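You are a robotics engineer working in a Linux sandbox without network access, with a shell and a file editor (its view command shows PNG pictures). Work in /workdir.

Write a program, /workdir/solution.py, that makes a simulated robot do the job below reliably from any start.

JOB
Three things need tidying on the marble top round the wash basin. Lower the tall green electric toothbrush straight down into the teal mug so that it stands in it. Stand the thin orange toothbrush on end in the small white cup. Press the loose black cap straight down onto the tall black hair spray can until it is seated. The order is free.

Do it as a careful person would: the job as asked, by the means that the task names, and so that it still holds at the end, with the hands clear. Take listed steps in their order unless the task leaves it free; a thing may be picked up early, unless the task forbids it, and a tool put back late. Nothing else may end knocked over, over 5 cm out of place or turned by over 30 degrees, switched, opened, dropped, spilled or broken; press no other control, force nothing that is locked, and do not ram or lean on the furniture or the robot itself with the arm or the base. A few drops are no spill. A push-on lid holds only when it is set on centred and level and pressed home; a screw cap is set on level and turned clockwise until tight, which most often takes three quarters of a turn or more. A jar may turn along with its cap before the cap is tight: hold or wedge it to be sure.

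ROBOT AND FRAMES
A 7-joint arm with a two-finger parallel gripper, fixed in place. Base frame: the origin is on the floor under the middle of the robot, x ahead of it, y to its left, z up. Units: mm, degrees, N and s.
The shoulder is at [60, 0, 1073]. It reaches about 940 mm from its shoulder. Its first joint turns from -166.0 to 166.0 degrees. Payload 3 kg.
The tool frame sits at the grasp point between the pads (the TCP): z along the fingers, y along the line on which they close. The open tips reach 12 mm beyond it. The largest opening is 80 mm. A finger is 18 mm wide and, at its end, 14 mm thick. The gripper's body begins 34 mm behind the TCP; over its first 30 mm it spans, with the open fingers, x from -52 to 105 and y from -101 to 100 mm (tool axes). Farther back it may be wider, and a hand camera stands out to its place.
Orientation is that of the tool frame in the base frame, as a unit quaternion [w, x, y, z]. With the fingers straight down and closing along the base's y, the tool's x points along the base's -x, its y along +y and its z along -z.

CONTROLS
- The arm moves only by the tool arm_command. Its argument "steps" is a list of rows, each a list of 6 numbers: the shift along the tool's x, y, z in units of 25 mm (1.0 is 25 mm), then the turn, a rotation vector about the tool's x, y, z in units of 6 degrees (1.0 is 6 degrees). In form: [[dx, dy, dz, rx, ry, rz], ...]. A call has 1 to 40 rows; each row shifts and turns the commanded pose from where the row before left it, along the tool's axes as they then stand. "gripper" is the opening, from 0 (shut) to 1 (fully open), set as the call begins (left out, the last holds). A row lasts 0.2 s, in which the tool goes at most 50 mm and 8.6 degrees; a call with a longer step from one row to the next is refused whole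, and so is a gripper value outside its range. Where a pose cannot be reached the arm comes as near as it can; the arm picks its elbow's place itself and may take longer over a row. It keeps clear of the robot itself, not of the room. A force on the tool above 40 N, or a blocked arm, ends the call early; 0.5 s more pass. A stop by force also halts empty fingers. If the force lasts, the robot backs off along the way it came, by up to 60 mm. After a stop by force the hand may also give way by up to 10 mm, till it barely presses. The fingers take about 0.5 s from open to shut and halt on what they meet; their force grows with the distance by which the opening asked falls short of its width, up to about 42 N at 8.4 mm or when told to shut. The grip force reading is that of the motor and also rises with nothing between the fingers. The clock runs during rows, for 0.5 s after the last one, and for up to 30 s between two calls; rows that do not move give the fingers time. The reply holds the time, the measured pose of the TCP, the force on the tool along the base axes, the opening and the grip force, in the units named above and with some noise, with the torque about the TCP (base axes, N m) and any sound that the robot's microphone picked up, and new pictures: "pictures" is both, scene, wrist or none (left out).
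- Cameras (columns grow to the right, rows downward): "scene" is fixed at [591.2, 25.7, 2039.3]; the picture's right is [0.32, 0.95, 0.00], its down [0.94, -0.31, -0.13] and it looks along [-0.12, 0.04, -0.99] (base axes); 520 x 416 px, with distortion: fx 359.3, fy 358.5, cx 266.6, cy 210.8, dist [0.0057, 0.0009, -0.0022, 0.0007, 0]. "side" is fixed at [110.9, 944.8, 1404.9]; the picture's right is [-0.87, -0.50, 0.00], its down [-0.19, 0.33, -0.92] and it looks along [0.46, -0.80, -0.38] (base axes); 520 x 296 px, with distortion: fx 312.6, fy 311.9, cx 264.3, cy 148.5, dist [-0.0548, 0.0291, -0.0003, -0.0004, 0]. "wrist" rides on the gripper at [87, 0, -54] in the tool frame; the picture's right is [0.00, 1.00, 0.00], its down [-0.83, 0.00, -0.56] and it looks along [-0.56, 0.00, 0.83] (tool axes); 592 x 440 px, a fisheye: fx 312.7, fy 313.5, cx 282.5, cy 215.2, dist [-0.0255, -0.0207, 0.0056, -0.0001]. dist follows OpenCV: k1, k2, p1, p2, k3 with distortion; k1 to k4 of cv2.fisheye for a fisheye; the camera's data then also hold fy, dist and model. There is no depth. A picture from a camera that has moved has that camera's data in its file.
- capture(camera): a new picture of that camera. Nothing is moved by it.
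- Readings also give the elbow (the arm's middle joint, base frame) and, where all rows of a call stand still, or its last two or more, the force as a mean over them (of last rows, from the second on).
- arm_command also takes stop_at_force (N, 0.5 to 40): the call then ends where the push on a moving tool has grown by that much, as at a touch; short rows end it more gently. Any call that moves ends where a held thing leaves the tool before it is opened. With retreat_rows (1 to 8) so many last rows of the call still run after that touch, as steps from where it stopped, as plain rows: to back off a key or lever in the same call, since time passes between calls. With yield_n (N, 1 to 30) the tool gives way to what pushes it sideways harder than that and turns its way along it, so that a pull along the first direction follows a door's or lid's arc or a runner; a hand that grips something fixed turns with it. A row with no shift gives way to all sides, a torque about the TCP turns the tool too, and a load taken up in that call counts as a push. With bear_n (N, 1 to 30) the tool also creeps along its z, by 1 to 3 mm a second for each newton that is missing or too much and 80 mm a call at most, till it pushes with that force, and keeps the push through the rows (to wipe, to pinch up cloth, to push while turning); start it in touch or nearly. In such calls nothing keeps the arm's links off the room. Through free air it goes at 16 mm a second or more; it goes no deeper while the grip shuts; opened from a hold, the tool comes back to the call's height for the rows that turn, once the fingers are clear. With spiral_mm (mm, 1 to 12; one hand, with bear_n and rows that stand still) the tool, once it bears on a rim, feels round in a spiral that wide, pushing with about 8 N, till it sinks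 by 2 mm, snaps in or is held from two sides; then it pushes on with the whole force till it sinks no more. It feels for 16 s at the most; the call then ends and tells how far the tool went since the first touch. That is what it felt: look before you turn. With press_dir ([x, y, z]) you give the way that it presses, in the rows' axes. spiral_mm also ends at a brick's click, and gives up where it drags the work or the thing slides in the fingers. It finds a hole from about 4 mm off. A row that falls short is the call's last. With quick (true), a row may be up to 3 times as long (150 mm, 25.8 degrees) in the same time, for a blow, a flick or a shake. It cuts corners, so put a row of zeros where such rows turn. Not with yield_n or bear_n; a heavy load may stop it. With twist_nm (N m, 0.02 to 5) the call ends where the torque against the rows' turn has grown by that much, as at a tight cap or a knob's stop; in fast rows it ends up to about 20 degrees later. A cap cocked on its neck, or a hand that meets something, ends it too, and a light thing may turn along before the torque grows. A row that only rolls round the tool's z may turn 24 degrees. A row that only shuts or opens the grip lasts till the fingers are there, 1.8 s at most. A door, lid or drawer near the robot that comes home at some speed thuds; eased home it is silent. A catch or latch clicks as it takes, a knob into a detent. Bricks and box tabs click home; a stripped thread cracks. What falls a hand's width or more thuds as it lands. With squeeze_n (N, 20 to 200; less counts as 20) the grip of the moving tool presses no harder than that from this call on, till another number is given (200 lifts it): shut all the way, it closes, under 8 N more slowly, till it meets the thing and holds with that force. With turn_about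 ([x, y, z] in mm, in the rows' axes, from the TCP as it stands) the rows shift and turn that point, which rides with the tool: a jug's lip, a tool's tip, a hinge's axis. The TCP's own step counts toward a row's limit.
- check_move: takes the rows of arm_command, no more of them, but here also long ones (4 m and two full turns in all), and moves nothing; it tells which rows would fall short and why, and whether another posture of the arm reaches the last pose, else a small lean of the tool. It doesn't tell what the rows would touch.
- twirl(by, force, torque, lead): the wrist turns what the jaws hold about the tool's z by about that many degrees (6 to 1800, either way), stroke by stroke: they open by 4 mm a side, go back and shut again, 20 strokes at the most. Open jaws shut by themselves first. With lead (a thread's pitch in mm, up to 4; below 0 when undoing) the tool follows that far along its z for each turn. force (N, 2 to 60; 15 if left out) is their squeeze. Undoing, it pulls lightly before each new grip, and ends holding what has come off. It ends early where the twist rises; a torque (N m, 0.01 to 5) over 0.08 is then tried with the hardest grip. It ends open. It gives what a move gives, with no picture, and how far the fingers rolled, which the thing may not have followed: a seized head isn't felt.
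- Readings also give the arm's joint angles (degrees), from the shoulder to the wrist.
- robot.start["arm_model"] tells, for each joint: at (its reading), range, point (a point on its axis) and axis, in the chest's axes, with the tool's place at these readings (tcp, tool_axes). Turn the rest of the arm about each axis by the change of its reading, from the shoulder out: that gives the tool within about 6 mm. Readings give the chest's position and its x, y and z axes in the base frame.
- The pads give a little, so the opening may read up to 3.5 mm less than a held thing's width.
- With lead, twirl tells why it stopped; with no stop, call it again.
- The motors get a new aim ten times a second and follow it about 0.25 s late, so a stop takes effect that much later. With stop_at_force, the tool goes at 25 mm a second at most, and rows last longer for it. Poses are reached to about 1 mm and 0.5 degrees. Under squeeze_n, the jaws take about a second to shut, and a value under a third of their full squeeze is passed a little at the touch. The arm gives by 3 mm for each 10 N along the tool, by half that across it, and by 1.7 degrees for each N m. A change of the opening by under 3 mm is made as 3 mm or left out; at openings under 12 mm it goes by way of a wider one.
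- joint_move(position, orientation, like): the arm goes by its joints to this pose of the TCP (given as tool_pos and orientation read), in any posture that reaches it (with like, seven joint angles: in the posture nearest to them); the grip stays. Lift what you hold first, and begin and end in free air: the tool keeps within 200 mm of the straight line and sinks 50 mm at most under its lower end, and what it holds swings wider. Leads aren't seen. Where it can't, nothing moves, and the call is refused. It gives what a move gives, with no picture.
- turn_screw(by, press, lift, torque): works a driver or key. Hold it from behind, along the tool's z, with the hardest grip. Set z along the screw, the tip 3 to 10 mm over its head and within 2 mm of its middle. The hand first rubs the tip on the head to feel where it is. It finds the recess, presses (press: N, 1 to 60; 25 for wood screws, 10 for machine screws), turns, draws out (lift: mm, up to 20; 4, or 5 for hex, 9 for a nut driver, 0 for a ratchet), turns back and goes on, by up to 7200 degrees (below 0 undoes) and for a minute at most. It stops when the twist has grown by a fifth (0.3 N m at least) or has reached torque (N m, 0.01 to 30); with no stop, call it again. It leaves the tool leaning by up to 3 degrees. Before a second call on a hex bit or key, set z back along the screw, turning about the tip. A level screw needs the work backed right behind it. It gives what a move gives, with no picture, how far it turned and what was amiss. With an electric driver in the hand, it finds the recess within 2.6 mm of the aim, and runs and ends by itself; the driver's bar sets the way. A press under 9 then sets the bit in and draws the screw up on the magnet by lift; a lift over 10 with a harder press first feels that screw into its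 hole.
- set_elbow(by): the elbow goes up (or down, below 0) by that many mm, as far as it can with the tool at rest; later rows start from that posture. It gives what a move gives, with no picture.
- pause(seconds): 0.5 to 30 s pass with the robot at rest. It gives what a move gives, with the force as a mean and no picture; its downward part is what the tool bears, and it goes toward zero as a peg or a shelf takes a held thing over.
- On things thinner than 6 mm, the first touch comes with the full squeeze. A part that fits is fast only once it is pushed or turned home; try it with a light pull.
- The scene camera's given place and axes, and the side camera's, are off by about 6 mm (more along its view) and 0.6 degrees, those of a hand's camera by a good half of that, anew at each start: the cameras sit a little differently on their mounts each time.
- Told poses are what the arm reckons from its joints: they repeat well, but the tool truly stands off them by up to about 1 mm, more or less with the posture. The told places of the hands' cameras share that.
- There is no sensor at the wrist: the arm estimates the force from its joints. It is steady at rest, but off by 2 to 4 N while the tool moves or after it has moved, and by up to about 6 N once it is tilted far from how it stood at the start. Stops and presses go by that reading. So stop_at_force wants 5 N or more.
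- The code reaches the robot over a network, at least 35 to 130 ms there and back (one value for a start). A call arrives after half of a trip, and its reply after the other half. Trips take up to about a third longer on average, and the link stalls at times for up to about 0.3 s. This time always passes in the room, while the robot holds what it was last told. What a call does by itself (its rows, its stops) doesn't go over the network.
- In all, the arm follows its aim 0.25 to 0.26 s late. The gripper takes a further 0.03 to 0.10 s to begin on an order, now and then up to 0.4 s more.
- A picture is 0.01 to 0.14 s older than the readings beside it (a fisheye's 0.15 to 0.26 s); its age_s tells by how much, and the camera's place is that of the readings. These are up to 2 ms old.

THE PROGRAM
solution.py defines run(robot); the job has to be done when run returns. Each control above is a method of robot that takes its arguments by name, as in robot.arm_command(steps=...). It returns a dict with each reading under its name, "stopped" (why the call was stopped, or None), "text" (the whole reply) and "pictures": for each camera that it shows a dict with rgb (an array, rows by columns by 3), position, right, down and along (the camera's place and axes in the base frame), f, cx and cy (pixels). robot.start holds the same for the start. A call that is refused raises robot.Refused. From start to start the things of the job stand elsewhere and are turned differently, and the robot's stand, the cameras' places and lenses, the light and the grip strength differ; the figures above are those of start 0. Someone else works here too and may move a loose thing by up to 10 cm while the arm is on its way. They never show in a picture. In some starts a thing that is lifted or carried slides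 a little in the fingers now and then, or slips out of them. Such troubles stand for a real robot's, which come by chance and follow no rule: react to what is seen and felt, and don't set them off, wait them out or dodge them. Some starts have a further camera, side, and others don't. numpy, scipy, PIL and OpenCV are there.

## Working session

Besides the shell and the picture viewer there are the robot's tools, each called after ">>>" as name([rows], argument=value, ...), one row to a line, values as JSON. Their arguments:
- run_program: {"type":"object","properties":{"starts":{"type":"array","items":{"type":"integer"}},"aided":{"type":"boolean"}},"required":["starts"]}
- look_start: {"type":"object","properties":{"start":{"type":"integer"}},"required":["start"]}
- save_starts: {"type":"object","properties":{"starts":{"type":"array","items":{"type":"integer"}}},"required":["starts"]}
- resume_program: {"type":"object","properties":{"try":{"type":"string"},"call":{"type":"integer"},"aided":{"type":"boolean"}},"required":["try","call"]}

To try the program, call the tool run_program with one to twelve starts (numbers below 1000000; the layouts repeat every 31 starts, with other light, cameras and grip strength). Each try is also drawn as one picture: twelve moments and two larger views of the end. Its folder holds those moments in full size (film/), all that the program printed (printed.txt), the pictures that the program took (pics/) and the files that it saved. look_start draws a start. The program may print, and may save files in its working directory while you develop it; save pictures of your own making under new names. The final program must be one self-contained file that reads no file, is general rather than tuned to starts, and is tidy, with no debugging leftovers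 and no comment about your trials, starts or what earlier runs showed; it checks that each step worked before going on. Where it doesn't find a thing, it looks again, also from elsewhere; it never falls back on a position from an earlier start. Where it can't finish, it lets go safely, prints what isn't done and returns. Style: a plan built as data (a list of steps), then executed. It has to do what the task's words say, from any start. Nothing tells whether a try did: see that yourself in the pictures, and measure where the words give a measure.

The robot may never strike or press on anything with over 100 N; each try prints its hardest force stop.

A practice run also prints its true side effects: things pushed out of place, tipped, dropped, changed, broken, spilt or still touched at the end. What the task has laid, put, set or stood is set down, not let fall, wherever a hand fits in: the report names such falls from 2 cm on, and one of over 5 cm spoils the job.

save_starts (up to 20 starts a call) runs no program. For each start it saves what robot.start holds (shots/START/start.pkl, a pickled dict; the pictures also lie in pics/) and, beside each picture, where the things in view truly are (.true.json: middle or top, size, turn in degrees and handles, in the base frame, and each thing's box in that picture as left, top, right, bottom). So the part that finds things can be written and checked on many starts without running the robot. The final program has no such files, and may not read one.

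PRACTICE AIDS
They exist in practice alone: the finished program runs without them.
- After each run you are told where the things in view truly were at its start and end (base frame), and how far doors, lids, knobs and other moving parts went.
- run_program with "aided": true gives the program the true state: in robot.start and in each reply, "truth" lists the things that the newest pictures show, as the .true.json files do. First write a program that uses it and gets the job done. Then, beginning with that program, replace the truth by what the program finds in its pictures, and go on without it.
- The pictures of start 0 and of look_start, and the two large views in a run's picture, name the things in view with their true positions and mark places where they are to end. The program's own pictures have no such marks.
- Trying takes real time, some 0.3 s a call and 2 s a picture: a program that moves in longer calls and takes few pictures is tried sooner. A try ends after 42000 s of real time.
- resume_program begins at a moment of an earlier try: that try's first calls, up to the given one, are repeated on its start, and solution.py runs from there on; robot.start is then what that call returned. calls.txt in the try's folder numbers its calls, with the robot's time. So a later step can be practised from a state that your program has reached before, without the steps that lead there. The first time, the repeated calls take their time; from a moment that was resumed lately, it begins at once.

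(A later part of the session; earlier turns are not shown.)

```bash
cd /workdir && cat src/40* src/45* src/50* src/60*
```

```text
# ---------------------------------------------------------------- kinematics

class Chain:
    """The arm's joints as told by the robot; every method works on a batch of postures."""

    def __init__(self, start):
        model = start["arm_model"]
        axes, origin = np.array(start["chest axes"], float), np.array(start["chest position"], float)
        self.rest = np.array(model["at"], float)
        self.low, self.high = np.array(model["range"], float).T
        self.points = np.array(model["point"]) @ axes + origin
        self.axes = unit(np.array(model["axis"]) @ axes)
        self.tcp = np.array(model["tcp"]) @ axes + origin
        self.tool = Rotation.from_matrix((np.array(model["tool_axes"]) @ axes).T).as_matrix()
        self.shoulder = self.points[0]

    def forward(self, q):
        """Tool place and axes, and a point and the direction of every joint's axis."""
        rot, shift = np.tile(np.eye(3), (len(q), 1, 1)), np.zeros((len(q), 3))
        points, axes = np.empty((len(q), 7, 3)), np.empty((len(q), 7, 3))
        for i, (point, axis) in enumerate(zip(self.points, self.axes)):
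            points[:, i], axes[:, i] = rot @ point + shift, rot @ axis
            k, a = np.cross(np.eye(3), axis), np.radians(q[:, i] - self.rest[i])[:, None, None]
            rot = rot @ (np.eye(3) + np.sin(a) * k + (1 - np.cos(a)) * (k @ k))
            shift = points[:, i] - rot @ point
        return rot @ self.tcp + shift, rot @ self.tool, points, axes

    def pose(self, q):
        pos, rot, _, _ = self.forward(q[None])
        return Pose(pos[0], rot[0])

    def strain(self, q):
        """0 for a joint in mid range, 1 at its end, signed."""
        return (2 * q - self.low - self.high) / (self.high - self.low)

    def solve(self, pos, rot, q, rounds, ease):
        """Postures near q that reach the poses; the first rounds also raise the elbow and ease the joints."""
        for k in range(rounds):
            at, axes_at, points, axes = self.forward(q)
            error = np.hstack([(pos - at) / 300, np.radians(turn_vector(rot @ axes_at.transpose(0, 2, 1)))])
            jac = np.concatenate([np.cross(axes, at[:, None] - points) / 300, axes], 2)
            pull = np.zeros_like(q)
            if k < ease:
                rise = np.cross(axes, points[:, 3:4] - points)[..., 2] * (np.arange(7) < 3) / 300
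                pull = 0.3 * rise - 0.25 * self.strain(q) ** 5
            rest = error - np.einsum("nji,nj->ni", jac, pull)
            gain = np.linalg.solve(jac.transpose(0, 2, 1) @ jac + 1e-3 * np.eye(6), rest[..., None])
            step = pull + (jac @ gain)[..., 0]
            step *= 0.4 / np.maximum(np.abs(step).max(1, keepdims=True), 0.4)
            q = np.clip(q + np.degrees(step), self.low + 3, self.high - 3)
        return q, np.linalg.norm(error, axis=1) * 300 < 1.0

    def seeds(self, pos):
        """Elbow-up postures towards a place, with the wrist turned every which way."""
        azimuth = bearing(pos - self.shoulder)
        return np.array([[azimuth, 15, 0, 100, roll, 35, spin] for roll in (-110, 0, 110) for spin in (-150, -45, 60)])
# ---------------------------------------------------------------- free space

def balls(x, y, z, radius, counts, margin):
    """Spheres (x, y, z, radius) that stand for a box with a margin round it."""
    centres = box(*(np.linspace(low + radius, high - radius, n) for (low, high), n in zip((x, y, z), counts)))
    return np.column_stack([centres, np.full(len(centres), radius + margin)])


def finger_balls(opening):
    w = opening / 2
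    shank = np.array([[0, w + 10, -15, 11], [0, w + 14, -23, 12], [0, w + 17, -30, 12]])
    finger = np.vstack([balls((-9, 9), (w, w + 14), (-9, 12), 2, (3, 2, 3), 0), shank])
    return np.vstack([finger, finger * [1, -1, 1, 1]])


BODY_BALLS = np.vstack([
    balls((-20, 20), (-102, 102), (-62, -34), 9, (3, 12, 2), 3), balls((-30, 30), (-102, 102), (-106, -56), 16, (2, 8, 2), 4),
    balls((-52, -26), (-17, 17), (-88, -42), 8, (2, 2, 3), 3),
    [[x, y, z, 11] for x, z in ((97, -56), (107, -70), (98, -76), (89, -62)) for y in (-7, 7)],
    [[x, 0, z, 12] for x, z in ((45, -88), (60, -83), (75, -77))],
    [[0, 0, z, 52] for z in (-135, -165, -195, -220)], [[0, -72, -142, 32], [0, -50, -142, 32]]])


def hand_balls(opening):
    return np.vstack([finger_balls(opening), BODY_BALLS])


def thing_balls(thing):
    rows = []
    for h0, h1, r in thing.model.bulk:
        inset = min(r, (h1 - h0) / 2)
        rows += [[*thing.at(h), r] for h in np.linspace(h0 + inset, h1 - inset, int((h1 - h0) / max(r, 10)) + 1)]
    return np.array(rows)


def carried(spheres, pos, rot):
    """Spheres of the tool frame in a batch of tool poses."""
    centres = pos[:, None] + spheres[:, :3] @ rot.transpose(0, 2, 1)
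    return np.concatenate([centres, np.broadcast_to(spheres[:, 3:], (len(pos), len(spheres), 1))], -1)


def link_balls(points, axes):
    """Spheres round the elbow, forearm and wrist, from the joints' points and axes."""
    wrist, back, side = points[:, 5], -axes[:, 4], axes[:, 5]
    centres = [(points[:, 3], 90), (wrist, 64), (wrist + 70 * side, 58), ((wrist + points[:, 6]) / 2 - 50 * axes[:, 6], 62)]
    centres += [(wrist + back * d + 70 * side, 50) for d in (70, 140)] + [(wrist + back * d, 70) for d in (210, 280, 350)]
    return np.stack([np.column_stack([c, np.full(len(c), r)]) for c, r in centres], 1)


def corner_distance(a, b):
    """Distance from the region where both a and b are below zero."""
    return np.hypot(np.maximum(a, 0), np.maximum(b, 0)) + np.minimum(np.maximum(a, b), 0)


def thing_distance(points, thing):
    along = (points - thing.foot) @ thing.axis
    radial = np.sqrt(np.maximum(np.sum((points - thing.foot) ** 2, -1) - along ** 2, 0))
    return np.min([corner_distance(radial - r, np.abs(along - (h0 + h1) / 2) - (h1 - h0) / 2)
                   for h0, h1, r in thing.model.bulk], 0)


class Space:
    """The vanity, the walls round it, the robot's own column and some things to keep clear of."""

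    def __init__(self, vanity, shoulder, things):
        self.vanity, self.shoulder, self.things = vanity, shoulder, list(things)

    def headroom(self, spheres):
        """For a batch of sets of spheres: the least height over the counter and the bowl."""
        p = self.vanity.local(spheres[..., :3])
        floor = np.minimum(self.vanity.surface(p), 0)
        return (corner_distance(p[..., 2] - floor, -self.vanity.edge_margin(p)) - spheres[..., 3]).min(-1)

    def clearance(self, spheres, own=False):
        """For a batch of sets of spheres: the least distance from all else. Spheres of the arm's own links say so."""
        points, p = spheres[..., :3], self.vanity.local(spheres[..., :3])
        x, y, z = np.moveaxis(p, -1, 0)
        ring = np.maximum(ellipse_distance(p[..., :2], RIM), -ellipse_distance(p[..., :2] - BOWL_MIDDLE, BOWL))
        tap = np.linalg.norm(np.maximum(np.abs(p - TAP_MIDDLE) - TAP_HALF, 0), axis=-1)
        gaps = [corner_distance(ring, np.abs(z) - RIM_HEIGHT), tap - 5,
                np.where(z > 105, MIRROR_FRAME, BACK_EDGE) - x, SIDE_WALLS - np.abs(y)]
        if not own:
            column = np.linalg.norm((points - self.shoulder)[..., :2], axis=-1)
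            gaps.append(corner_distance(column - 150, points[..., 2] - self.shoulder[2] - 150))
        low, high = points.min((0, 1)) - 150, points.max((0, 1)) + 150
        gaps += [thing_distance(points, thing) - 3 for thing in self.things
                 if np.all((low < thing.at(thing.model.height / 2) + 60) & (thing.at(thing.model.height / 2) - 60 < high))]
        return (np.min(gaps, 0) - spheres[..., 3]).min(-1)

    def room(self, spheres, own=False):
        return np.minimum(self.headroom(spheres), self.clearance(spheres, own))
# ---------------------------------------------------------------- choosing grasps and routes

# How a thing may be held: stations along its axis and slants (angle of the fingers to its axis, whether the
# camera is on the side of its top), each with a penalty; finger openings; the widths that a good grip reads;
# and how far it can slide down in the fingers without falling out.
Holds = namedtuple("Holds", "stations slants openings widths sag")
HOLDS = {
    ELECTRIC: Holds({122: 0},
                    {(80, True): 0, (90, True): 0.5, (55, False): 2.5, (75, False): 2.5},
                    (64, 48), (20, 32), 45),
    BRUSH: Holds({108: 0, 95: 0.2, 120: 0.4, 82: 1},
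                 {(70, True): 0, (80, True): 0, (90, True): 0.3, (105, True): 1, (120, True): 2,
                  (50, False): 2.5, (70, False): 2, (90, False): 2, (108, False): 2.5},
                 (32, 21), (5, 17), 40),
    CAP: Holds({25: 0},
               {(22, False): 0, (12, False): 0.3, (28, False): 0.4, (0, False): 0.6, (60, False): 4, (80, False): 4,
                (15, True): 2.5, (40, True): 2.5, (65, True): 3, (90, True): 3},
               (78, 64), (34, 50), 15),
}
STANDOFF, LIFT, RETREAT = 90.0, 70.0, 70.0

# A pose of the hand at its work, the posture that reaches it, the fingers' opening there and what it costs.
Option = namedtuple("Option", "pose q opening cost")


def stacked(poses):
    return np.array([pose.pos for pose in poses]), np.array([pose.rot for pose in poses])


def sweeps_of(poses, rise, back):
    """For each pose, the shifts that lead straight up from it and back along the fingers."""
    return np.array([[rise * UP, -back * pose.rot[:, 2]] for pose in poses])


def setting(hold, goal, like):
    """The pose that puts a held thing at the goal, with the hand turned as nearly as can be like the given axes."""
    rot = turn_between(like @ hold.axis, goal.axis) @ like
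    return Pose(goal.foot - rot @ hold.foot, rot)


def tightness(clearance):
    return np.where(clearance < 0, np.inf, 3 * np.exp(-np.maximum(clearance, 0) / 7))


def pinch_height(rot):
    """How high above a surface the TCP must stay for the fingertips to clear it."""
    return np.abs(rot[2]) @ [9, 20, 12] + 1.5


class Planner:
    def __init__(self, chain, vanity, things):
        self.chain, self.vanity, self.things = chain, vanity, things

    def space(self, without=()):
        return Space(self.vanity, self.chain.shoulder, [t for m, t in self.things.items() if m not in without])

    def posture_cost(self, q, space):
        _, _, points, axes = self.chain.forward(q)
        links = space.room(link_balls(points, axes), own=True)
        folded = ramp(q[:, 5], 125, 155) + ramp(points[:, 3, 2], 1200, 1050)
        return 3 * np.sum(self.chain.strain(q) ** 10, 1) + 3 * folded + tightness(links / 2)

    def reach(self, poses, sweeps, space, near):
        """For each pose the best posture that also follows its sweep (shifts from the pose), and its cost."""
        pos, rot = stacked(poses)
        seeds = np.vstack([near, self.chain.seeds(pos.mean(0))])
        pos, rot, sweeps = (np.repeat(a, len(seeds), 0) for a in (pos, rot, sweeps))
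        q, good = self.chain.solve(pos, rot, np.tile(seeds, (len(poses), 1)), 36, 26)
        cost = np.where(good, self.posture_cost(q, space) + np.abs(q - near).max(1) / 250, np.inf)
        for shifts in sweeps.transpose(1, 0, 2):
            moved, good = self.chain.solve(pos + shifts, rot, q, 5, 0)
            good &= np.abs(moved - q).max(1) < 45
            cost += np.where(good, self.posture_cost(moved, space) / 3, np.inf)
        best = cost.reshape(len(poses), -1).argmin(1) + len(seeds) * np.arange(len(poses))
        return q[best], cost[best]

    @staticmethod
    def hand_cost(poses, opening, shifts, space):
        """How tight the room is for the hand in each pose and on the ways that lead from it."""
        pos, rot = stacked(poses)
        spheres = carried(hand_balls(opening), pos, rot)
        gap = np.where(space.headroom(spheres) < 0, -1.0, space.clearance(spheres))
        for shift, share in itertools.product(shifts.transpose(1, 0, 2), (0.15, 0.35, 0.6, 0.8, 1.0)):
            free = np.flatnonzero(gap >= 0)
            if len(free):
                moved = carried(hand_balls(opening), pos[free] + share * shift[free], rot[free])
                gap[free] = np.minimum(gap[free], space.clearance(moved))
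        return tightness(gap)

    def options(self, poses, sweeps, openings, space, near, penalty=0.0):
        """The poses that hand and arm can take and sweep from, the cheapest first."""
        costs = np.array([self.hand_cost(poses, w, sweeps, space) + 0.4 * k for k, w in enumerate(openings)])
        cost = costs.min(0) + penalty
        away = np.array([pose.rot[:2, 2] @ unit((pose.pos - self.chain.shoulder)[:2]) for pose in poses])
        chosen = [k for k in np.argsort(cost - away)[:14] if np.isfinite(cost[k])]
        if not chosen:
            return []
        q, strain = self.reach([poses[k] for k in chosen], sweeps[chosen], space, near)
        found = [Option(poses[k], q[i], openings[costs[:, k].argmin()], cost[k] + strain[i]) for i, k in enumerate(chosen)]
        return sorted((option for option in found if np.isfinite(option.cost)), key=lambda option: option.cost)

    def grasps(self, thing):
        """For each hold, the least penalised first: its penalty and the poses round the thing that take it."""
        holds, frame = HOLDS[thing.model], turn_between(UP, thing.axis)
        if abs(thing.axis[2]) > 0.7:
            rolls = np.arange(0, 360, 12.0)
        else:
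            rolls = bearing(-UP @ frame) + np.array([0.0] if thing.model is BRUSH else [0.0, -18, 18])
        for penalty, station, slant in sorted((a + b, s, slant) for s, a in holds.stations.items()
                                              for slant, b in holds.slants.items()):
            middle = thing.at(station)
            floor = COUNTER + self.vanity.surface(self.vanity.local(middle))
            rots = [frame @ hand_turn(roll, *slant) for roll in rolls]
            poses = [Pose(np.append(middle[:2], max(middle[2], floor + pinch_height(rot))), rot) for rot in rots]
            if np.all(thing_distance(BODY_BALLS[:, :3], thing.seen_from(poses[0])) > BODY_BALLS[:, 3]):
                yield penalty, poses

    def places(self, hold, goal, hover, near):
        """Options for bringing a held thing down to the goal from so high above it."""
        level = turn_between(hold.axis, goal.axis)
        poses = [setting(hold, goal, turn(goal.axis * roll) @ level) for roll in np.arange(0, 360, 10.0)]
        space = self.space(without=[hold.model] + ([CAN] if hold.model is CAP else []))
        return self.options(poses, sweeps_of(poses, hover, RETREAT), HOLDS[hold.model].openings, space, near)

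    def transfer(self, thing, goal, hover, near, limit=16.0):
        """The cheapest pick from which the thing can be brought to the goal, with the cost of both, or None."""
        best, space = None, self.space(without=[thing.model])
        for penalty, poses in self.grasps(thing):
            if penalty + 1.5 > limit:
                break
            picks = self.options(poses, sweeps_of(poses, LIFT, STANDOFF), HOLDS[thing.model].openings, space, near, penalty)
            if picks and picks[0].cost + 0.5 < limit:
                places = self.places(thing.seen_from(picks[0].pose), goal, hover, picks[0].q)
                for pick, place in itertools.product(picks[:5], places[:5]):
                    cost = pick.cost + place.cost + np.abs(pick.q - place.q).max() / 200
                    if cost < limit:
                        limit, best = cost, pick._replace(cost=cost)
        return best

    def slides(self, thing):
        """Shifts along the marble that are open to a lying thing and give the hand room, the likeliest first."""
        space, shifts = self.space(without=[thing.model]), box(*[np.arange(-260, 261, 13.0)] * 2, [0])
        line = thing.at(np.linspace(0, thing.model.height, 13))
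        shifts = shifts[self.vanity.edge_margin(self.vanity.local(line[2:-2] + shifts[:, None])).min(1) > 10]
        body = np.column_stack([line, np.full(len(line), thing.model.bulk[0][2])])
        least = min(space.clearance(body[None])[0] - 0.5, 4)
        for share in np.linspace(0.1, 1, 10):
            shifts = shifts[space.clearance(body + np.pad(share * shifts, ((0, 0), (0, 1)))[:, None]) > least]
        cost = np.full(len(shifts), np.inf)
        for penalty, poses in itertools.islice(self.grasps(thing), 12):
            moved = [poses[0].shifted(shift) for shift in shifts]
            opening = HOLDS[thing.model].openings[0]
            cost = np.minimum(cost, penalty + self.hand_cost(moved, opening, sweeps_of(moved, LIFT, STANDOFF), space))
        cost += np.linalg.norm(shifts, axis=1) / 200
        chosen = []
        for k in np.argsort(cost):
            if np.isfinite(cost[k]) and all(np.linalg.norm(shifts[k] - other) > 30 for other in chosen):
                chosen.append(shifts[k])
        return chosen[:8]

    def press(self, point, shift, space, near):
        """The best option, or None, for setting the shut fingertips on a point, sliding them so far and lifting them."""
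        rots = [hand_turn(azimuth, tilt, False) for tilt in (0, 15, 28) for azimuth in np.arange(0, 360, 15.0)]
        poses = [Pose(point - rot @ [9 * (rot[2, 0] < -0.1), 0, 12], rot) for rot in rots]
        sweeps = np.array([[STANDOFF * UP, shift, shift + STANDOFF * UP]] * len(poses))
        return next(iter(self.options(poses, sweeps, (0,), space, near, [-rot[2, 0] for rot in rots])), None)

    def drag(self, thing, goal, hover, near, limit):
        """A fingertip's press on a lying thing and the shift after which it can be taken well, or None."""
        best, space = None, self.space(without=[thing.model])
        for shift in self.slides(thing):
            fare = 2 + np.linalg.norm(shift) / 200
            after = self.transfer(replace(thing, foot=thing.foot + shift), goal, hover, near, limit - fare)
            for station in (80, 55, 100) if after else ():
                press = self.press(thing.at(station) + thing.model.rest_height * UP, shift, space, near)
                cost = fare + after.cost + abs(station - 80) / 80 + press.cost / 2 if press else np.inf
                if cost < limit:
                    limit, best = cost, (press, shift)
        return best

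    def vantages(self, hover, q, hold):
        """Poses that have a straight free way to the hover, the nearest first."""
        space, spheres = self.space(), np.vstack([hand_balls(30), thing_balls(hold)])
        back, side = -unit(hover.rot[:, 2] * [1, 1, 0]), hover.rot[:, 1]
        shifts = box((25, 50, 75, 100, 130, 160), (0, 45, -45, 75, -75, 105, -105), (5, 45)) @ [back, side, UP]
        for shift in sorted(shifts, key=np.linalg.norm):
            pos = hover.pos + np.linspace(0.15, 1, 6)[:, None] * shift
            if space.room(carried(spheres, pos, np.tile(hover.rot, (6, 1, 1)))).min() > 5:
                moved, good = self.chain.solve(pos, hover.rot[None], np.tile(q, (6, 1)), 12, 0)
                if good.all() and np.isfinite(self.posture_cost(moved, space)).all():
                    yield hover.shifted(shift)

    def route(self, start, end, hand, load=None):
        """Postures that lead from start to end through free air, for a hand given as spheres and what it holds."""
        space, hub = self.space(), self.vanity.world([-110, 0, 360])

        def clearances(q):
            pos, rot, points, axes = self.chain.forward(q)
            gaps = [space.room(carried(hand, pos, rot)), space.room(link_balls(points, axes), own=True)]
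            if load:
                spheres = carried(thing_balls(load), pos, rot)
                gaps += [space.room(spheres - [0, 0, sag, 0]) for sag in (0, HOLDS[load.model].sag)]
            return np.array(gaps).T

        def eased(q, shifts):
            pose = self.chain.pose(q)
            pos = np.array([pose.pos + rise * UP + share * (hub - pose.pos) for rise, share in shifts])
            return self.chain.solve(pos, pose.rot[None], np.tile(q, (len(pos), 1)), 12, 0)[0]

        def passable(a, b, margin):
            q = a + np.linspace(0, 1, int(np.abs(b - a).max() / 2) + 2)[:, None] * (b - a)
            leeway = [gaps - 2 + 0.7 * np.abs(q - at).max(1, keepdims=True) for at, gaps in zip(nodes, at_ends)]
            return np.all(clearances(q) > np.minimum(np.min(leeway, 0), margin))

        shifts = [(60, 0), (130, 0), (0, 0.3), (70, 0.4), (140, 0.4), (30, 0.8), (100, 1)]
        nodes = np.vstack([start, end, *(eased(q, shifts) for q in (start, end, (start + end) / 2))])
        at_ends, dice = clearances(nodes[:2]), np.random.default_rng(0)
        for margin in (25, 12, 12, 8):
            steps = np.abs(nodes[:, None] - nodes)
            lengths, sound = steps.max(-1) + steps.sum(-1) / 5 + 10, set()
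            for _ in range(120):
                distance, before = dijkstra(lengths, indices=1, return_predecessors=True)
                if not np.isfinite(distance[0]):
                    break
                path = [0]
                while path[-1] != 1:
                    path.append(before[path[-1]])
                for a, b in zip(path, path[1:]):
                    if (a, b) not in sound and not passable(nodes[a], nodes[b], margin):
                        lengths[a, b] = lengths[b, a] = np.inf
                        break
                    sound.add((a, b))
                else:
                    return nodes[path[1:]]
            others = np.clip(nodes + dice.normal(0, 15, nodes.shape), self.chain.low + 5, self.chain.high - 5)
            nodes = np.vstack([nodes, others[np.argsort(-clearances(others).min(1))[:8]]])
        raise Trouble("no free way for the arm")
# ---------------------------------------------------------------- driving the arm

STILL = [0.0] * 6


class Arm:
    """The robot's controls in terms of poses. Rows count from the commanded pose, which is kept as the aim."""

    def __init__(self, robot):
        self.robot, self.chain, self.eye = robot, Chain(robot.start), Eye()
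        self.note(robot.start)

    def note(self, reply, aim=None):
        w, x, y, z = reply["orientation"]
        self.pose = Pose(np.array(reply["tool_pos"], float), Rotation.from_quat([x, y, z, w]).as_matrix())
        self.q, self.opening = np.array(reply["joint angles"], float), float(reply["grip_width"])
        self.force, self.heard = np.array(reply["ft_force"], float), str(reply.get("heard") or "")
        self.stopped = reply.get("stopped")
        self.aim = self.pose if aim is None or self.stopped else aim
        return reply

    def rows(self, target, step):
        distance, angle = self.aim.gap(target)
        count = int(min(max(distance / step, angle / 5) + 1, 36))
        poses = [self.aim.towards(target, k / count) for k in range(count + 1)]
        return [[*map(float, (b.pos - a.pos) @ a.rot / 25), *map(float, turn_vector(a.rot.T @ b.rot) / 6)]
                for a, b in zip(poses, poses[1:])]

    def glide(self, target, step=15.0, pressing=False, **options):
        """Straight to the target. True if it got there, False if a touch or anything else ended the move."""
        self.note(self.robot.arm_command(steps=self.rows(target, step) + [STILL], **options), target)
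        if not pressing and self.pose.gap(target)[0] > 3:
            self.aim = self.pose
            return False
        return not self.stopped

    def swing(self, path, stride=45.0):
        """Along a path of postures, in joint moves short enough to keep to it."""
        for end in path:
            start = self.q
            count = int(np.abs(end - start).max() / stride) + 1
            for k in range(1, count + 1):
                q = start + (end - start) * k / count
                pose = self.chain.pose(q)
                x, y, z, w = map(float, Rotation.from_matrix(pose.rot).as_quat())
                try:
                    reply = self.robot.joint_move(position=pose.pos.tolist(), orientation=[w, x, y, z], like=q.tolist())
                except self.robot.Refused as refusal:
                    if stride < 10:
                        raise Trouble(f"a joint move was refused ({refusal})") from refusal
                    self.swing([q], stride / 3)
                    continue
                self.note(reply)
                if self.stopped:
                    raise Trouble(f"the arm was stopped on its way ({self.stopped})")

    def grip(self, opening, **options):
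        self.note(self.robot.arm_command(steps=[STILL] * 5, gripper=min(opening / 80, 1.0), **options), self.aim)

    def look(self):
        reply = self.note(self.robot.arm_command(steps=[STILL] * 2, pictures="wrist"), self.aim)
        return View(self.eye, reply["pictures"]["wrist"], self.pose, self.opening)
```

```bash
cd /workdir && cat src/70* && cat dev/wrap.py dev/tr.py dev/show.py && cat tmp/e3.py
```

```text
# ---------------------------------------------------------------- doing the work

# A job: the thing to move, the grip's force, how high above its seat it hovers, and how it is finished there.
Job = namedtuple("Job", "words item squeeze hover finish")

# Where the hand camera looks from, in the vanity's frame: the TCP, and the fingers' azimuth, tilt and camera side.
LEFT_LOOKOUTS = (((20, 250, 300), 20, 0, False), ((-20, 190, 290), 50, 45, True))
RIGHT_LOOKOUTS = (((0, -170, 290), -45, 45, True), ((20, -250, 300), -15, 0, False))
OTHER_LOOKOUTS = (((-120, 0, 300), 0, 10, False), ((-130, 340, 300), 0, 30, True), ((90, 130, 300), 90, 40, True),
                  ((90, -110, 300), -90, 40, True), ((-130, -330, 300), 0, 30, True))
# Stands for whatever may be on the counter, as long as that has not been looked at.
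UNKNOWN = Model("unknown", 225, 0, 0, ((0, 225, 560),), ())
ATTEMPTS = 7


class Tidier:
    def __init__(self, robot):
        self.arm, self.tracker, self.planner, self.view = Arm(robot), None, None, None
        self.hold, self.pick, self.shifted, self.snapped = None, None, False, False

    # ---- getting about and looking

    def travel(self, pose, near=None):
        """Through free air to a pose, in the posture nearest to the given one or else in the best."""
        if near is None:
            q, cost = self.planner.reach([pose], np.zeros((1, 0, 3)), self.planner.space(), self.arm.q)
            good = np.isfinite(cost)
        else:
            q, good = self.arm.chain.solve(pose.pos[None], pose.rot[None], near[None], 20, 0)
        if not good[0]:
            raise Trouble("a pose is out of reach")
        self.arm.swing(self.planner.route(self.arm.q, q[0], hand_balls(self.arm.opening), self.hold and self.hold.thing))

    def rise(self):
        """Straight up until the hand is above the tallest things, as far as the arm can."""
        pose = self.arm.pose
        lowest = (carried(hand_balls(80), pose.pos[None], pose.rot[None])[0] @ [0, 0, 1, -1]).min()
        height = COUNTER + UNKNOWN.height + 15 - lowest
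        if height > 0:
            q, _ = self.arm.chain.solve(pose.pos[None] + height * UP, pose.rot[None], self.arm.q[None], 20, 0)
            self.travel(self.arm.chain.pose(q[0]), q[0])

    def picture(self):
        """A new view, in which what the fingers hold is checked."""
        self.view = self.arm.look()
        if self.hold:
            self.check_grip()
            self.shifted = self.shifted or self.hold.has_shifted(self.view, self.arm.opening)
            self.view.load = self.hold.thing.carried_by(self.view.tool)
        return self.view

    def look(self, *closely):
        """Looks whether everything is still in its place, and measures the named things anew."""
        view, tracker = self.picture(), self.tracker
        for model in NEEDED:
            covered = model in tracker.delivered or model is CAN and CAP in tracker.delivered
            if tracker.knows(model) and not covered and not tracker.follow(model, view, model in closely):
                tracker.doubted |= {model} | {item for item in tracker.delivered if SEATS[item][0] is model}
                raise Trouble(f"the {model.name} is no longer where it was")

    def look_from(self, lookouts):
        vanity, views = self.tracker.vanity, []
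        for place, azimuth, tilt, camera_ahead in lookouts:
            try:
                self.travel(Pose(vanity.world(place), hand_turn(vanity.yaw + azimuth, tilt, camera_ahead)))
                views.append(self.picture())
            except Trouble as trouble:
                print(f"skipping a view: {trouble}")
        return views

    def look_for(self, models, lookouts, views=()):
        """Looks from one place after another until two views or more show each of the things."""
        tracker = self.tracker
        for lookout in lookouts:
            if not all(map(tracker.knows, models)):
                views = [*views, *self.look_from([lookout])]
                for model in models if len(views) > 1 else ():
                    if not tracker.knows(model) and not tracker.find(model, views) and len(views) > 2:
                        tracker.find(model, views[-2:])

    def look_again(self, models, near):
        """Rises clear of whatever may have come to stand below and finds the things anew, beginning near a place."""
        self.rise()
        tracker = self.tracker
        for model in models:
            tracker.things.pop(model, None)
        if not self.hold:
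            self.arm.grip(80)
            self.planner.things = {UNKNOWN: Thing(UNKNOWN, tracker.vanity.origin, UP)}
        this, other = (LEFT_LOOKOUTS, RIGHT_LOOKOUTS)[::1 if tracker.vanity.local(near)[1] > 0 else -1]
        try:
            self.look_for(models, this + OTHER_LOOKOUTS + other)
        finally:
            self.planner.things = tracker.things

    def find_the_vanity(self):
        chain = self.arm.chain
        self.arm.grip(80)
        for azimuth, radius in ((0, 270), (-40, 270), (40, 270), (0, 350), (-85, 270), (85, 270)):
            pose = Pose(chain.shoulder + radius * heading(azimuth) + 280 * UP, hand_turn(azimuth, 0, False))
            q, _ = chain.solve(pose.pos[None], pose.rot[None], np.array([[azimuth, -30, 0, 110, 0, 90, 0.0]]), 40, 25)
            self.arm.swing(q)
            view = self.arm.look()
            vanity = find_vanity(view)
            if vanity:
                return vanity, view
        raise Trouble("the wash basin is nowhere to be seen")

    def survey(self):
        """Finds the vanity, calibrates the camera on its marble and finds the things on it."""
        vanity, overview = self.find_the_vanity()
        self.tracker = Tracker(vanity)
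        self.planner = Planner(self.arm.chain, vanity, {UNKNOWN: Thing(UNKNOWN, vanity.origin, UP)})
        views = [overview] + self.look_from(RIGHT_LOOKOUTS[::-1] + LEFT_LOOKOUTS[::-1])
        self.arm.eye.white = basin_white(views, vanity)
        calibrate(self.arm.eye, views, vanity)
        self.tracker.vanity = self.planner.vanity = refine_vanity(views, vanity)[0]
        for model in 2 * (NEEDED + BYSTANDERS):
            self.tracker.find(model, views)
        self.look_for(NEEDED, OTHER_LOOKOUTS, views)
        self.planner.things = self.tracker.things

    @contextmanager
    def close_in(self):
        """Work near the things: after any trouble the hand goes back to where it began."""
        way_out = self.arm.aim
        try:
            yield
        except Trouble:
            self.arm.glide(way_out, step=10)
            raise

    def feel(self, target, step=5.0):
        """A move that is to touch nothing."""
        if not self.arm.glide(target, step, stop_at_force=8):
            raise Trouble("something is in the hand's way")

    # ---- taking a thing up

    def pose_at(self, pose, thing):
        """A pose that was planned for a thing, kept up with the latest measure of that thing's place."""
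        now = self.tracker.things[thing.model]
        rot = turn_between(thing.axis, now.axis)
        return Pose(now.foot + rot @ (pose.pos - thing.foot), rot @ pose.rot)

    def touch(self, thing, press):
        """Sets the shut fingertips down on a thing."""
        self.arm.grip(0, squeeze_n=200)
        self.travel(press.pose.shifted(STANDOFF * UP), press.q)
        with self.close_in():
            for height in (30, 7):
                self.look(thing.model)
                self.feel(self.pose_at(press.pose, thing).shifted(height * UP))
            self.look(thing.model)
            if self.arm.glide(self.pose_at(press.pose, thing).shifted(-5 * UP), 1.5, stop_at_force=6):
                self.tracker.doubted.add(thing.model)
                raise Trouble(f"the fingers did not meet the {thing.model.name}")

    def drag(self, thing, press, shift):
        """Slides a lying thing over the marble under the light press of the shut fingers."""
        self.touch(thing, press)
        pressed = self.arm.pose.shifted(-1.5 * UP)
        self.arm.glide(pressed, pressing=True)
        self.arm.glide(pressed.shifted(shift), step=6, pressing=True, stop_at_force=12)
        self.arm.glide(self.arm.aim.shifted(STANDOFF * UP))
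        self.look_again([thing.model], thing.foot + shift)

    def take(self, job, thing, pick):
        """Closes in on the thing with a look at each stage, grips it and lifts it."""
        self.arm.grip(pick.opening)
        self.travel(pick.pose.backed(STANDOFF), pick.q)
        with self.close_in():
            for distance in (35, 0):
                self.look(thing.model)
                self.feel(self.pose_at(pick.pose, thing).backed(distance))
            self.look(thing.model)
            self.arm.grip(0, squeeze_n=job.squeeze)
            narrowest, widest = HOLDS[thing.model].widths
            if not narrowest < self.arm.opening < widest:
                self.arm.grip(pick.opening)
                self.tracker.doubted.add(thing.model)
                raise Trouble(f"the fingers missed the {thing.model.name}")
        self.hold = Hold(self.tracker.things.pop(thing.model), self.picture(), self.arm.opening)
        self.pick, self.shifted = pick._replace(pose=self.arm.aim, q=self.arm.q), False
        self.arm.glide(self.arm.aim.shifted(LIFT * UP), step=8)
        self.picture()
        self.check_hold()

    def fetch(self, job):
        """Takes the job's thing up; a toothbrush that lies too cramped for a good grasp is first slid aside."""
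        for slides_left in (2, 1, 0):
            self.require(job)
            thing, goal = self.tracker.things[job.item], self.tracker.goal(job.item)
            pick = self.planner.transfer(thing, goal, job.hover, self.arm.q)
            cost, slide = pick.cost if pick else 20, None
            if job.item is BRUSH and self.tracker.evidence[BRUSH][1] is LYING and slides_left and cost > 3.5:
                slide = self.planner.drag(thing, goal, job.hover, self.arm.q, cost + 1)
            if slide:
                self.drag(thing, *slide)
            elif pick:
                return self.take(job, thing, pick)
            else:
                raise Trouble(f"there is no room to grasp the {thing.model.name}")

    def check_grip(self):
        if self.arm.opening < 3:
            name, self.hold = self.hold.model.name, None
            raise Trouble(f"the {name} slipped out of the fingers")

    def check_hold(self):
        if self.shifted:
            raise Trouble(f"the {self.hold.model.name} has shifted in the fingers")

    # ---- putting it in its place

    def vantage(self, job, hover, q):
        """The nearest pose to the hover from which the fingers and their load leave the target in plain view."""
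        target = self.tracker.things[SEATS[job.item][0]]
        sight, best = Sight([self.view], target.model, []), (hover, 0.0)
        for pose in self.planner.vantages(hover, q, self.hold.thing):
            shown = sight.judge(target.seen_from(pose).carried_by(self.view.tool))[1]
            if shown > best[1] + 0.05:
                best = pose, shown
            if shown > 0.75:
                break
        return best[0]

    def steer(self, job, height, step=5.0):
        """Looks at the target and the hold, then brings the held thing upright and centred so high above its seat."""
        self.look(SEATS[job.item][0])
        self.check_hold()
        self.feel(setting(self.hold.thing, self.tracker.goal(job.item), self.arm.aim.rot).shifted(height * UP), step)

    def deliver(self, job):
        places = self.planner.places(self.hold.thing, self.tracker.goal(job.item), job.hover, self.arm.q)
        if not places:
            self.put_back()
            raise Trouble(f"the {job.item.name} cannot be set in its place the way it is held")
        place = places[0]
        self.travel(self.vantage(job, place.pose.shifted(job.hover * UP), place.q), place.q)
        with self.close_in():
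            self.steer(job, job.hover, step=10)
        with self.close_in():
            job.finish(self, job)
        self.tracker.delivered.add(job.item)
        self.let_go(place.opening)

    def lower_in(self, job):
        """Straight down into the vessel until its floor is felt."""
        depth = SEATS[job.item][0].height - VESSEL_FLOOR
        self.steer(job, depth + 10)
        self.steer(job, depth - 30)
        floor = self.arm.aim.shifted((30 - depth) * UP)
        if job.item is BRUSH:
            # Should it tip, it tips towards its bristles, which face the hand: there the rim is to be near.
            floor = floor.shifted(-8 * unit(floor.rot[:, 2] * [1, 1, 0]))
        if self.arm.glide(floor.shifted(8 * UP), 5, stop_at_force=6):
            self.arm.glide(floor.shifted(-10 * UP), 1.5, stop_at_force=6)

    def press_on(self, job):
        """Straight down onto the can, and on until the cap snaps home."""
        self.steer(job, 34)
        self.steer(job, 12)
        seat = self.arm.aim.shifted(-12 * UP)
        self.arm.glide(seat.shifted(-8 * UP), 1.2, stop_at_force=6)
        self.snapped = "snap" in self.arm.heard
        if self.arm.pose.pos[2] > seat.pos[2] + 8 and not self.snapped:
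            self.shifted = True
            raise Trouble("the cap met the can too early")
        self.push()

    def push(self):
        """Harder and harder down until a snap is heard, the force is ample or the fingers slide; then eases off."""
        top = self.arm.pose.pos[2]
        for _ in range(12):
            if self.snapped or self.arm.force[2] > 30 or self.arm.pose.pos[2] < top - 7:
                break
            self.arm.glide(self.arm.aim.shifted(-2 * UP), 1.0, pressing=True)
            self.snapped = "snap" in self.arm.heard
        self.arm.glide(self.arm.aim.shifted((self.arm.pose.pos[2] - self.arm.aim.pos[2]) * UP))

    def press_home(self):
        """Pushes a cap that sits loose on the can home with the fingertips."""
        cap = self.tracker.things[CAP]
        press = self.planner.press(cap.at(CAP.height), 0 * UP, self.planner.space(without=[CAP, CAN]), self.arm.q)
        if not press:
            raise Trouble("there is no room to press on the cap")
        self.touch(cap, press)
        self.snapped = "snap" in self.arm.heard
        self.push()
        self.arm.glide(self.arm.aim.shifted(STANDOFF * UP))

    def let_go(self, opening):
        thing, self.hold = self.hold.thing.carried_by(self.arm.pose), None
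        self.arm.grip(opening)
        self.tracker.things[thing.model] = thing
        self.tracker.doubted.add(thing.model)
        self.arm.glide(self.arm.aim.backed(RETREAT), step=8)

    def put_back(self):
        """Sets the held thing down where it was taken from."""
        self.travel(self.pick.pose.shifted(LIFT * UP), self.pick.q)
        self.arm.glide(self.pick.pose.shifted(-8 * UP), 2.5, stop_at_force=6)
        self.let_go(self.pick.opening)

    # ---- whole jobs

    def require(self, job):
        """Finds the things that are in doubt, and those of the job if they are not known."""
        tracker, target = self.tracker, SEATS[job.item][0]
        wanted = [target] if self.hold else [target, job.item]
        missing = [model for model in NEEDED if model in tracker.doubted or model in wanted and not tracker.knows(model)]
        if missing:
            near = next((tracker.things[m].foot for m in missing + wanted if m in tracker.things), self.arm.pose.pos)
            self.look_again(missing, near)
        for model in wanted:
            if not tracker.knows(model):
                raise Lost(f"the {model.name} is nowhere to be seen")

    def is_done(self, job):
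        return bool(self.tracker) and self.tracker.is_seated(job.item) and (job.item is not CAP or self.snapped)

    def attempt(self, job):
        if self.hold:
            self.picture()
            if self.shifted:
                self.put_back()
        self.require(job)
        if not self.tracker.is_seated(job.item):
            if not self.hold:
                self.fetch(job)
            self.deliver(job)
            if job.item is not CAP:
                self.tracker.doubted.add(SEATS[job.item][0])
        elif not self.is_done(job):
            self.press_home()
            self.tracker.doubted.add(CAP)
        self.require(job)

    def perform(self, job):
        for _ in range(ATTEMPTS):
            if self.is_done(job):
                break
            try:
                self.attempt(job)
            except (Trouble, self.arm.robot.Refused) as trouble:
                print(f"{job.words}: {trouble}")
                if isinstance(trouble, Lost):
                    break
        if self.hold:
            self.put_back()

    def review(self):
        """Looks once more at the toothbrushes, which were left alone while the hand worked elsewhere."""
        models = [model for model in (MUG, ELECTRIC, CUP, BRUSH) if model in self.tracker.things]
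        if models:
            self.look_again(models, self.tracker.things[models[0]].foot)


JOBS = (
    Job("stand the electric toothbrush in the mug", ELECTRIC, 200, 145, Tidier.lower_in),
    Job("stand the orange toothbrush in the cup", BRUSH, 200, 115, Tidier.lower_in),
    Job("press the cap onto the spray can", CAP, 20, 50, Tidier.press_on),
)
PLAN = [
    (Tidier.survey,),
    *((Tidier.perform, job) for job in JOBS),
    (Tidier.review,),
    *((Tidier.perform, job) for job in JOBS),
    (Tidier.rise,),
]


def run(robot):
    tidier = Tidier(robot)
    for step, *arguments in PLAN:
        try:
            step(tidier, *arguments)
        except (Trouble, robot.Refused) as trouble:
            print(f"{step.__name__}: {trouble}")
            if step is Tidier.survey or tidier.hold:
                break
    for job in JOBS:
        print(("done: " if tidier.is_done(job) else "NOT done: ") + job.words)
import pickle as _pickle, time as _time
class _Spy:
    def __init__(s, robot):
        s._r, s.start, s.Refused, s.log = robot, robot.start, robot.Refused, []
        s._note('start', {}, robot.start); s.n = 0
    def _note(s, name, kw, o):
        s.log.append((name, kw, o))
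    def __getattr__(s, name):
        def call(**kw):
            s.n += 1
            try: o = getattr(s._r, name)(**kw)
            except s.Refused as e:
                print('   #%d REFUSED %s %s' % (s.n, name, e)); raise
            s._note(name, dict(kw, n=s.n), o)
            if o.get('stopped') or o.get('heard'): _say('#%d %s stop=%s heard=%s F=%s at %s w=%s' % (s.n, name, str(o.get('stopped'))[:110], o.get('heard'), o.get('ft_force'), o.get('tool_pos'), o.get('grip_width')))
            return o
        return call
_TRACE = []
def _say(t): _TRACE.append(t)
_print = print
def print(*a): _print('[#%d]' % SPY.n, *a); _say(' '.join(map(str, a)))
_TN = {ELECTRIC: 'electric toothbrush', BRUSH: 'toothbrush', MUG: 'tooth mug', CUP: 'rinsing cup', CAN: 'hair spray can', CAP: 'hair spray can cap'}
def _err(t):
    if t is None: return 'None'
    c = t.at(t.model.height / 2); s = '%s c=%s tilt=%.0f b=%.0f' % (t.model.name.split()[-1], np.round(c, 1), t.tilt, bearing(t.axis))
    for n, k, o in SPY.log[::-1]:
        if o.get('pictures'):
            for x in o.get('truth') or []:
                if x['name'] == _TN.get(t.model):
                    p = np.array(x.get('centre', x.get('top')), float); d = c - p
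                    if 'centre' not in x: d[2] = 0
                    s += ' ERR=%s truetilt=%s' % (np.round(d, 1), x.get('tilt'))
            break
    return s
def _hook(cls, name, after):
    f = getattr(cls, name)
    def g(self, *a, **k):
        r = f(self, *a, **k); after(self, r, *a); return r
    setattr(cls, name, g)
_hook(Tracker, 'best_place', lambda s, r, m, v, *a: _say('#%d  search %s score %.2f %s' % (SPY.n, 'near' if a else 'all', r[1], _err(r[0]))))
_hook(Tracker, 'follow', lambda s, r, m, v, c: (c or not r) and _say('#%d follow %s %s %s' % (SPY.n, r, _err(s.things.get(m)), np.round(s.sight(m, [v]).judge(s.things[m]), 2) if m in s.things else m.name)))
_hook(Tidier, 'picture', lambda s, v: s.hold and _say('#%d held s=%.1f slant=%.1f w=%.1f lost=%.2f/%d %s' % (SPY.n, -s.hold.thing.foot @ s.hold.thing.axis, angle_between(-s.hold.thing.axis, UP), s.arm.opening, s.hold.lost_share(v), s.hold.pixels.sum(), _err(v.load))))
_hook(Tracker, 'in_seat', lambda s, r, m, v: _say('#%d seated %s %s' % (SPY.n, m.name, _err(r))))
_hook(Planner, 'transfer', lambda s, r, t, *a: _say('#%d transfer %s %s' % (SPY.n, t.model.name, r and 'cost %.1f w%d' % (r.cost, r.opening))))
_hook(Planner, 'drag', lambda s, r, t, *a: _say('#%d drag %s' % (SPY.n, r and r[1])))
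_f = View.__init__
def _vi(s, *a):
    _f(s, *a); s.n = SPY.n
View.__init__ = _vi
_STATE = []
_hook(Tidier, 'picture', lambda s, r: _STATE.append((SPY.n, {m.name: (t.foot, t.axis) for m, t in s.tracker.things.items()}, s.hold and (s.hold.model.name, s.hold.thing.foot, s.hold.thing.axis), s.arm.eye.mount_error.copy(), s.arm.eye.white.copy(), (*s.tracker.vanity.origin[:2], s.tracker.vanity.yaw))))
_run = globals().get('run')
def run(robot):
    spy = _Spy(robot); t = _time.process_time(); globals()['SPY'] = spy
    try: _run(spy)
    finally:
        _print('cpu %.0f s' % (_time.process_time() - t))
        for n, k, o in spy.log:
            for p in (o.get('pictures') or {}).values():
                p['rgb'] = cv2.imencode('.png', np.asarray(p['rgb'])[:, :, ::-1])[1].tobytes()
        _pickle.dump(spy.log, open('log.pkl', 'wb')); _pickle.dump(_STATE, open('state.pkl', 'wb')); open('trace.txt', 'w').write('\n'.join(_TRACE) + '\n')
"""tr.py RUNPREFIX : anomalies only"""
import sys,glob,re
for d in sorted(glob.glob(f'/workdir/runs/{sys.argv[1]}*'),key=lambda d:(d.split('_start')[0],int(d.split('start')[1]))):
    print('==',d.split('/')[-1])
    try: L=open(d+'/trace.txt').read().splitlines()
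    except OSError: continue
    for l in L:
        m=re.search(r'ERR=\[([^\]]*)\]',l); e=[abs(float(x)) for x in m.group(1).split()] if m else None
        brush='tilt=90' in l or 'w=1' in l
        show=not l.startswith('#') and not l.startswith(('done','seated'))
        if ' held ' in l and e and max(e)>(6 if brush else 2.5): show=True
        if 'follow False' in l or 'thud' in l or (' seated ' in l and l.endswith('None')) or re.search(r'lost=(0.0[6-9]|0.[1-9]|1)',l): show=True
        if 'follow True' in l and e and max(e)>(5 if brush else 2.5): show=True
        if 'stop=' in l and 'as much as was asked' not in l and 'stop=None' not in l: show=True
        if show: print('  ',re.sub(r'\s+',' ',l)[:150])
import sys,pickle; sys.path.insert(0,'/workdir/dev')
from data import *
BYNAME={m.name:m for m in NEEDED+BYSTANDERS}
def load_run(d):
    log=loadlog('/workdir/runs/'+d);S={s[0]:s for s in pickle.load(open(f'/workdir/runs/{d}/state.pkl','rb'))}
    eye=Eye();last=S[max(S)];eye.mount_error,eye.white=last[3],last[4]
    V={v.n:v for v in views_of(log,eye)}
    for n,v in V.items():
        v.things={};v.hold=None
        if n in S:
            v.things={BYNAME[k]:Thing(BYNAME[k],*x) for k,x in S[n][1].items()}
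            if S[n][2]: v.hold=Thing(BYNAME[S[n][2][0]],*S[n][2][1:]);v.load=v.hold.carried_by(v.tool)
    return log,V,Vanity(*last[5])
if __name__=='__main__':
    args=[a for a in sys.argv[1:] if a!='-r'];ims=[]
    for run,spec in zip(args[::2],args[1::2]+[None]):
        log,V,van=load_run(run)
        if not spec: print(list(V));sys.exit()
        ns=[n for a in spec.split(',') for n in V if int(a.split('-')[0])<=n<=int(a.split('-')[-1])];print(run,ns)
        for n in ns[:12]:
            v=V[n];im=draw(v,[] if '-r' in sys.argv else [t for m,t in v.things.items() if m in NEEDED])
            if v.load and '-r' not in sys.argv: draw(v,[v.load],im=im,col=(255,0,255))
            cv2.putText(im,run.split('start')[1]+':'+str(n),(5,25),0,.8,(255,60,60),2);ims.append(im)
    im=grid(ims,min(len(ims),2 if len(ims)==4 else 3 if len(ims)<10 else 4));k=min(1,1500/im.shape[1]);save('/workdir/tmp/a.png',cv2.resize(im,None,fx=k,fy=k,interpolation=cv2.INTER_AREA))
"""seated scores (true / empty vessel) and lost share on unchanged holds"""
import sys,glob,time; sys.path.insert(0,'/workdir/dev')
from show import *
from multiprocessing import Pool
def one(r):
    log,V,van=load_run(r);A=list(V.values());out=r+' '
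    tr=Tracker(van)
    for m in SEATS:
        H=[v for v in A if v.hold and v.hold.model is m]
        if not H: continue
        v=H[0];ld=v.load;v.load=None;h=Hold(ld,v,0);v.load=ld
        out+='| %s px %5d lost %.2f '%(m.name[:4],h.pixels.sum(),max(h.lost_share(v) for v in H))
        after=[v for v in A if v.n>H[-1].n][1:3]
        for vs,things in ((after,after and after[-1].things),(A[1:3] if m is CAP else A[3:5],H[0].things)):
            if len(vs)<2: continue
            tr.things={k:t for k,t in things.items() if k is not m};si=tr.sight(m,vs);si.least=.35
            out+='%.2f '%(si.colour('black',tr.things[CAN].at(np.array([184.,190,196]))) if m is CAP else si.search(*tr.in_vessel(m),IN_VESSEL)[1])
    return out
if __name__=='__main__':
    runs=[d.split('/')[-1] for p in sys.argv[1:] for d in sorted(glob.glob(f'/workdir/runs/{p}*'))]
    with Pool(2) as p:
        for l in p.imap(one,runs): print(l,flush=True)
```

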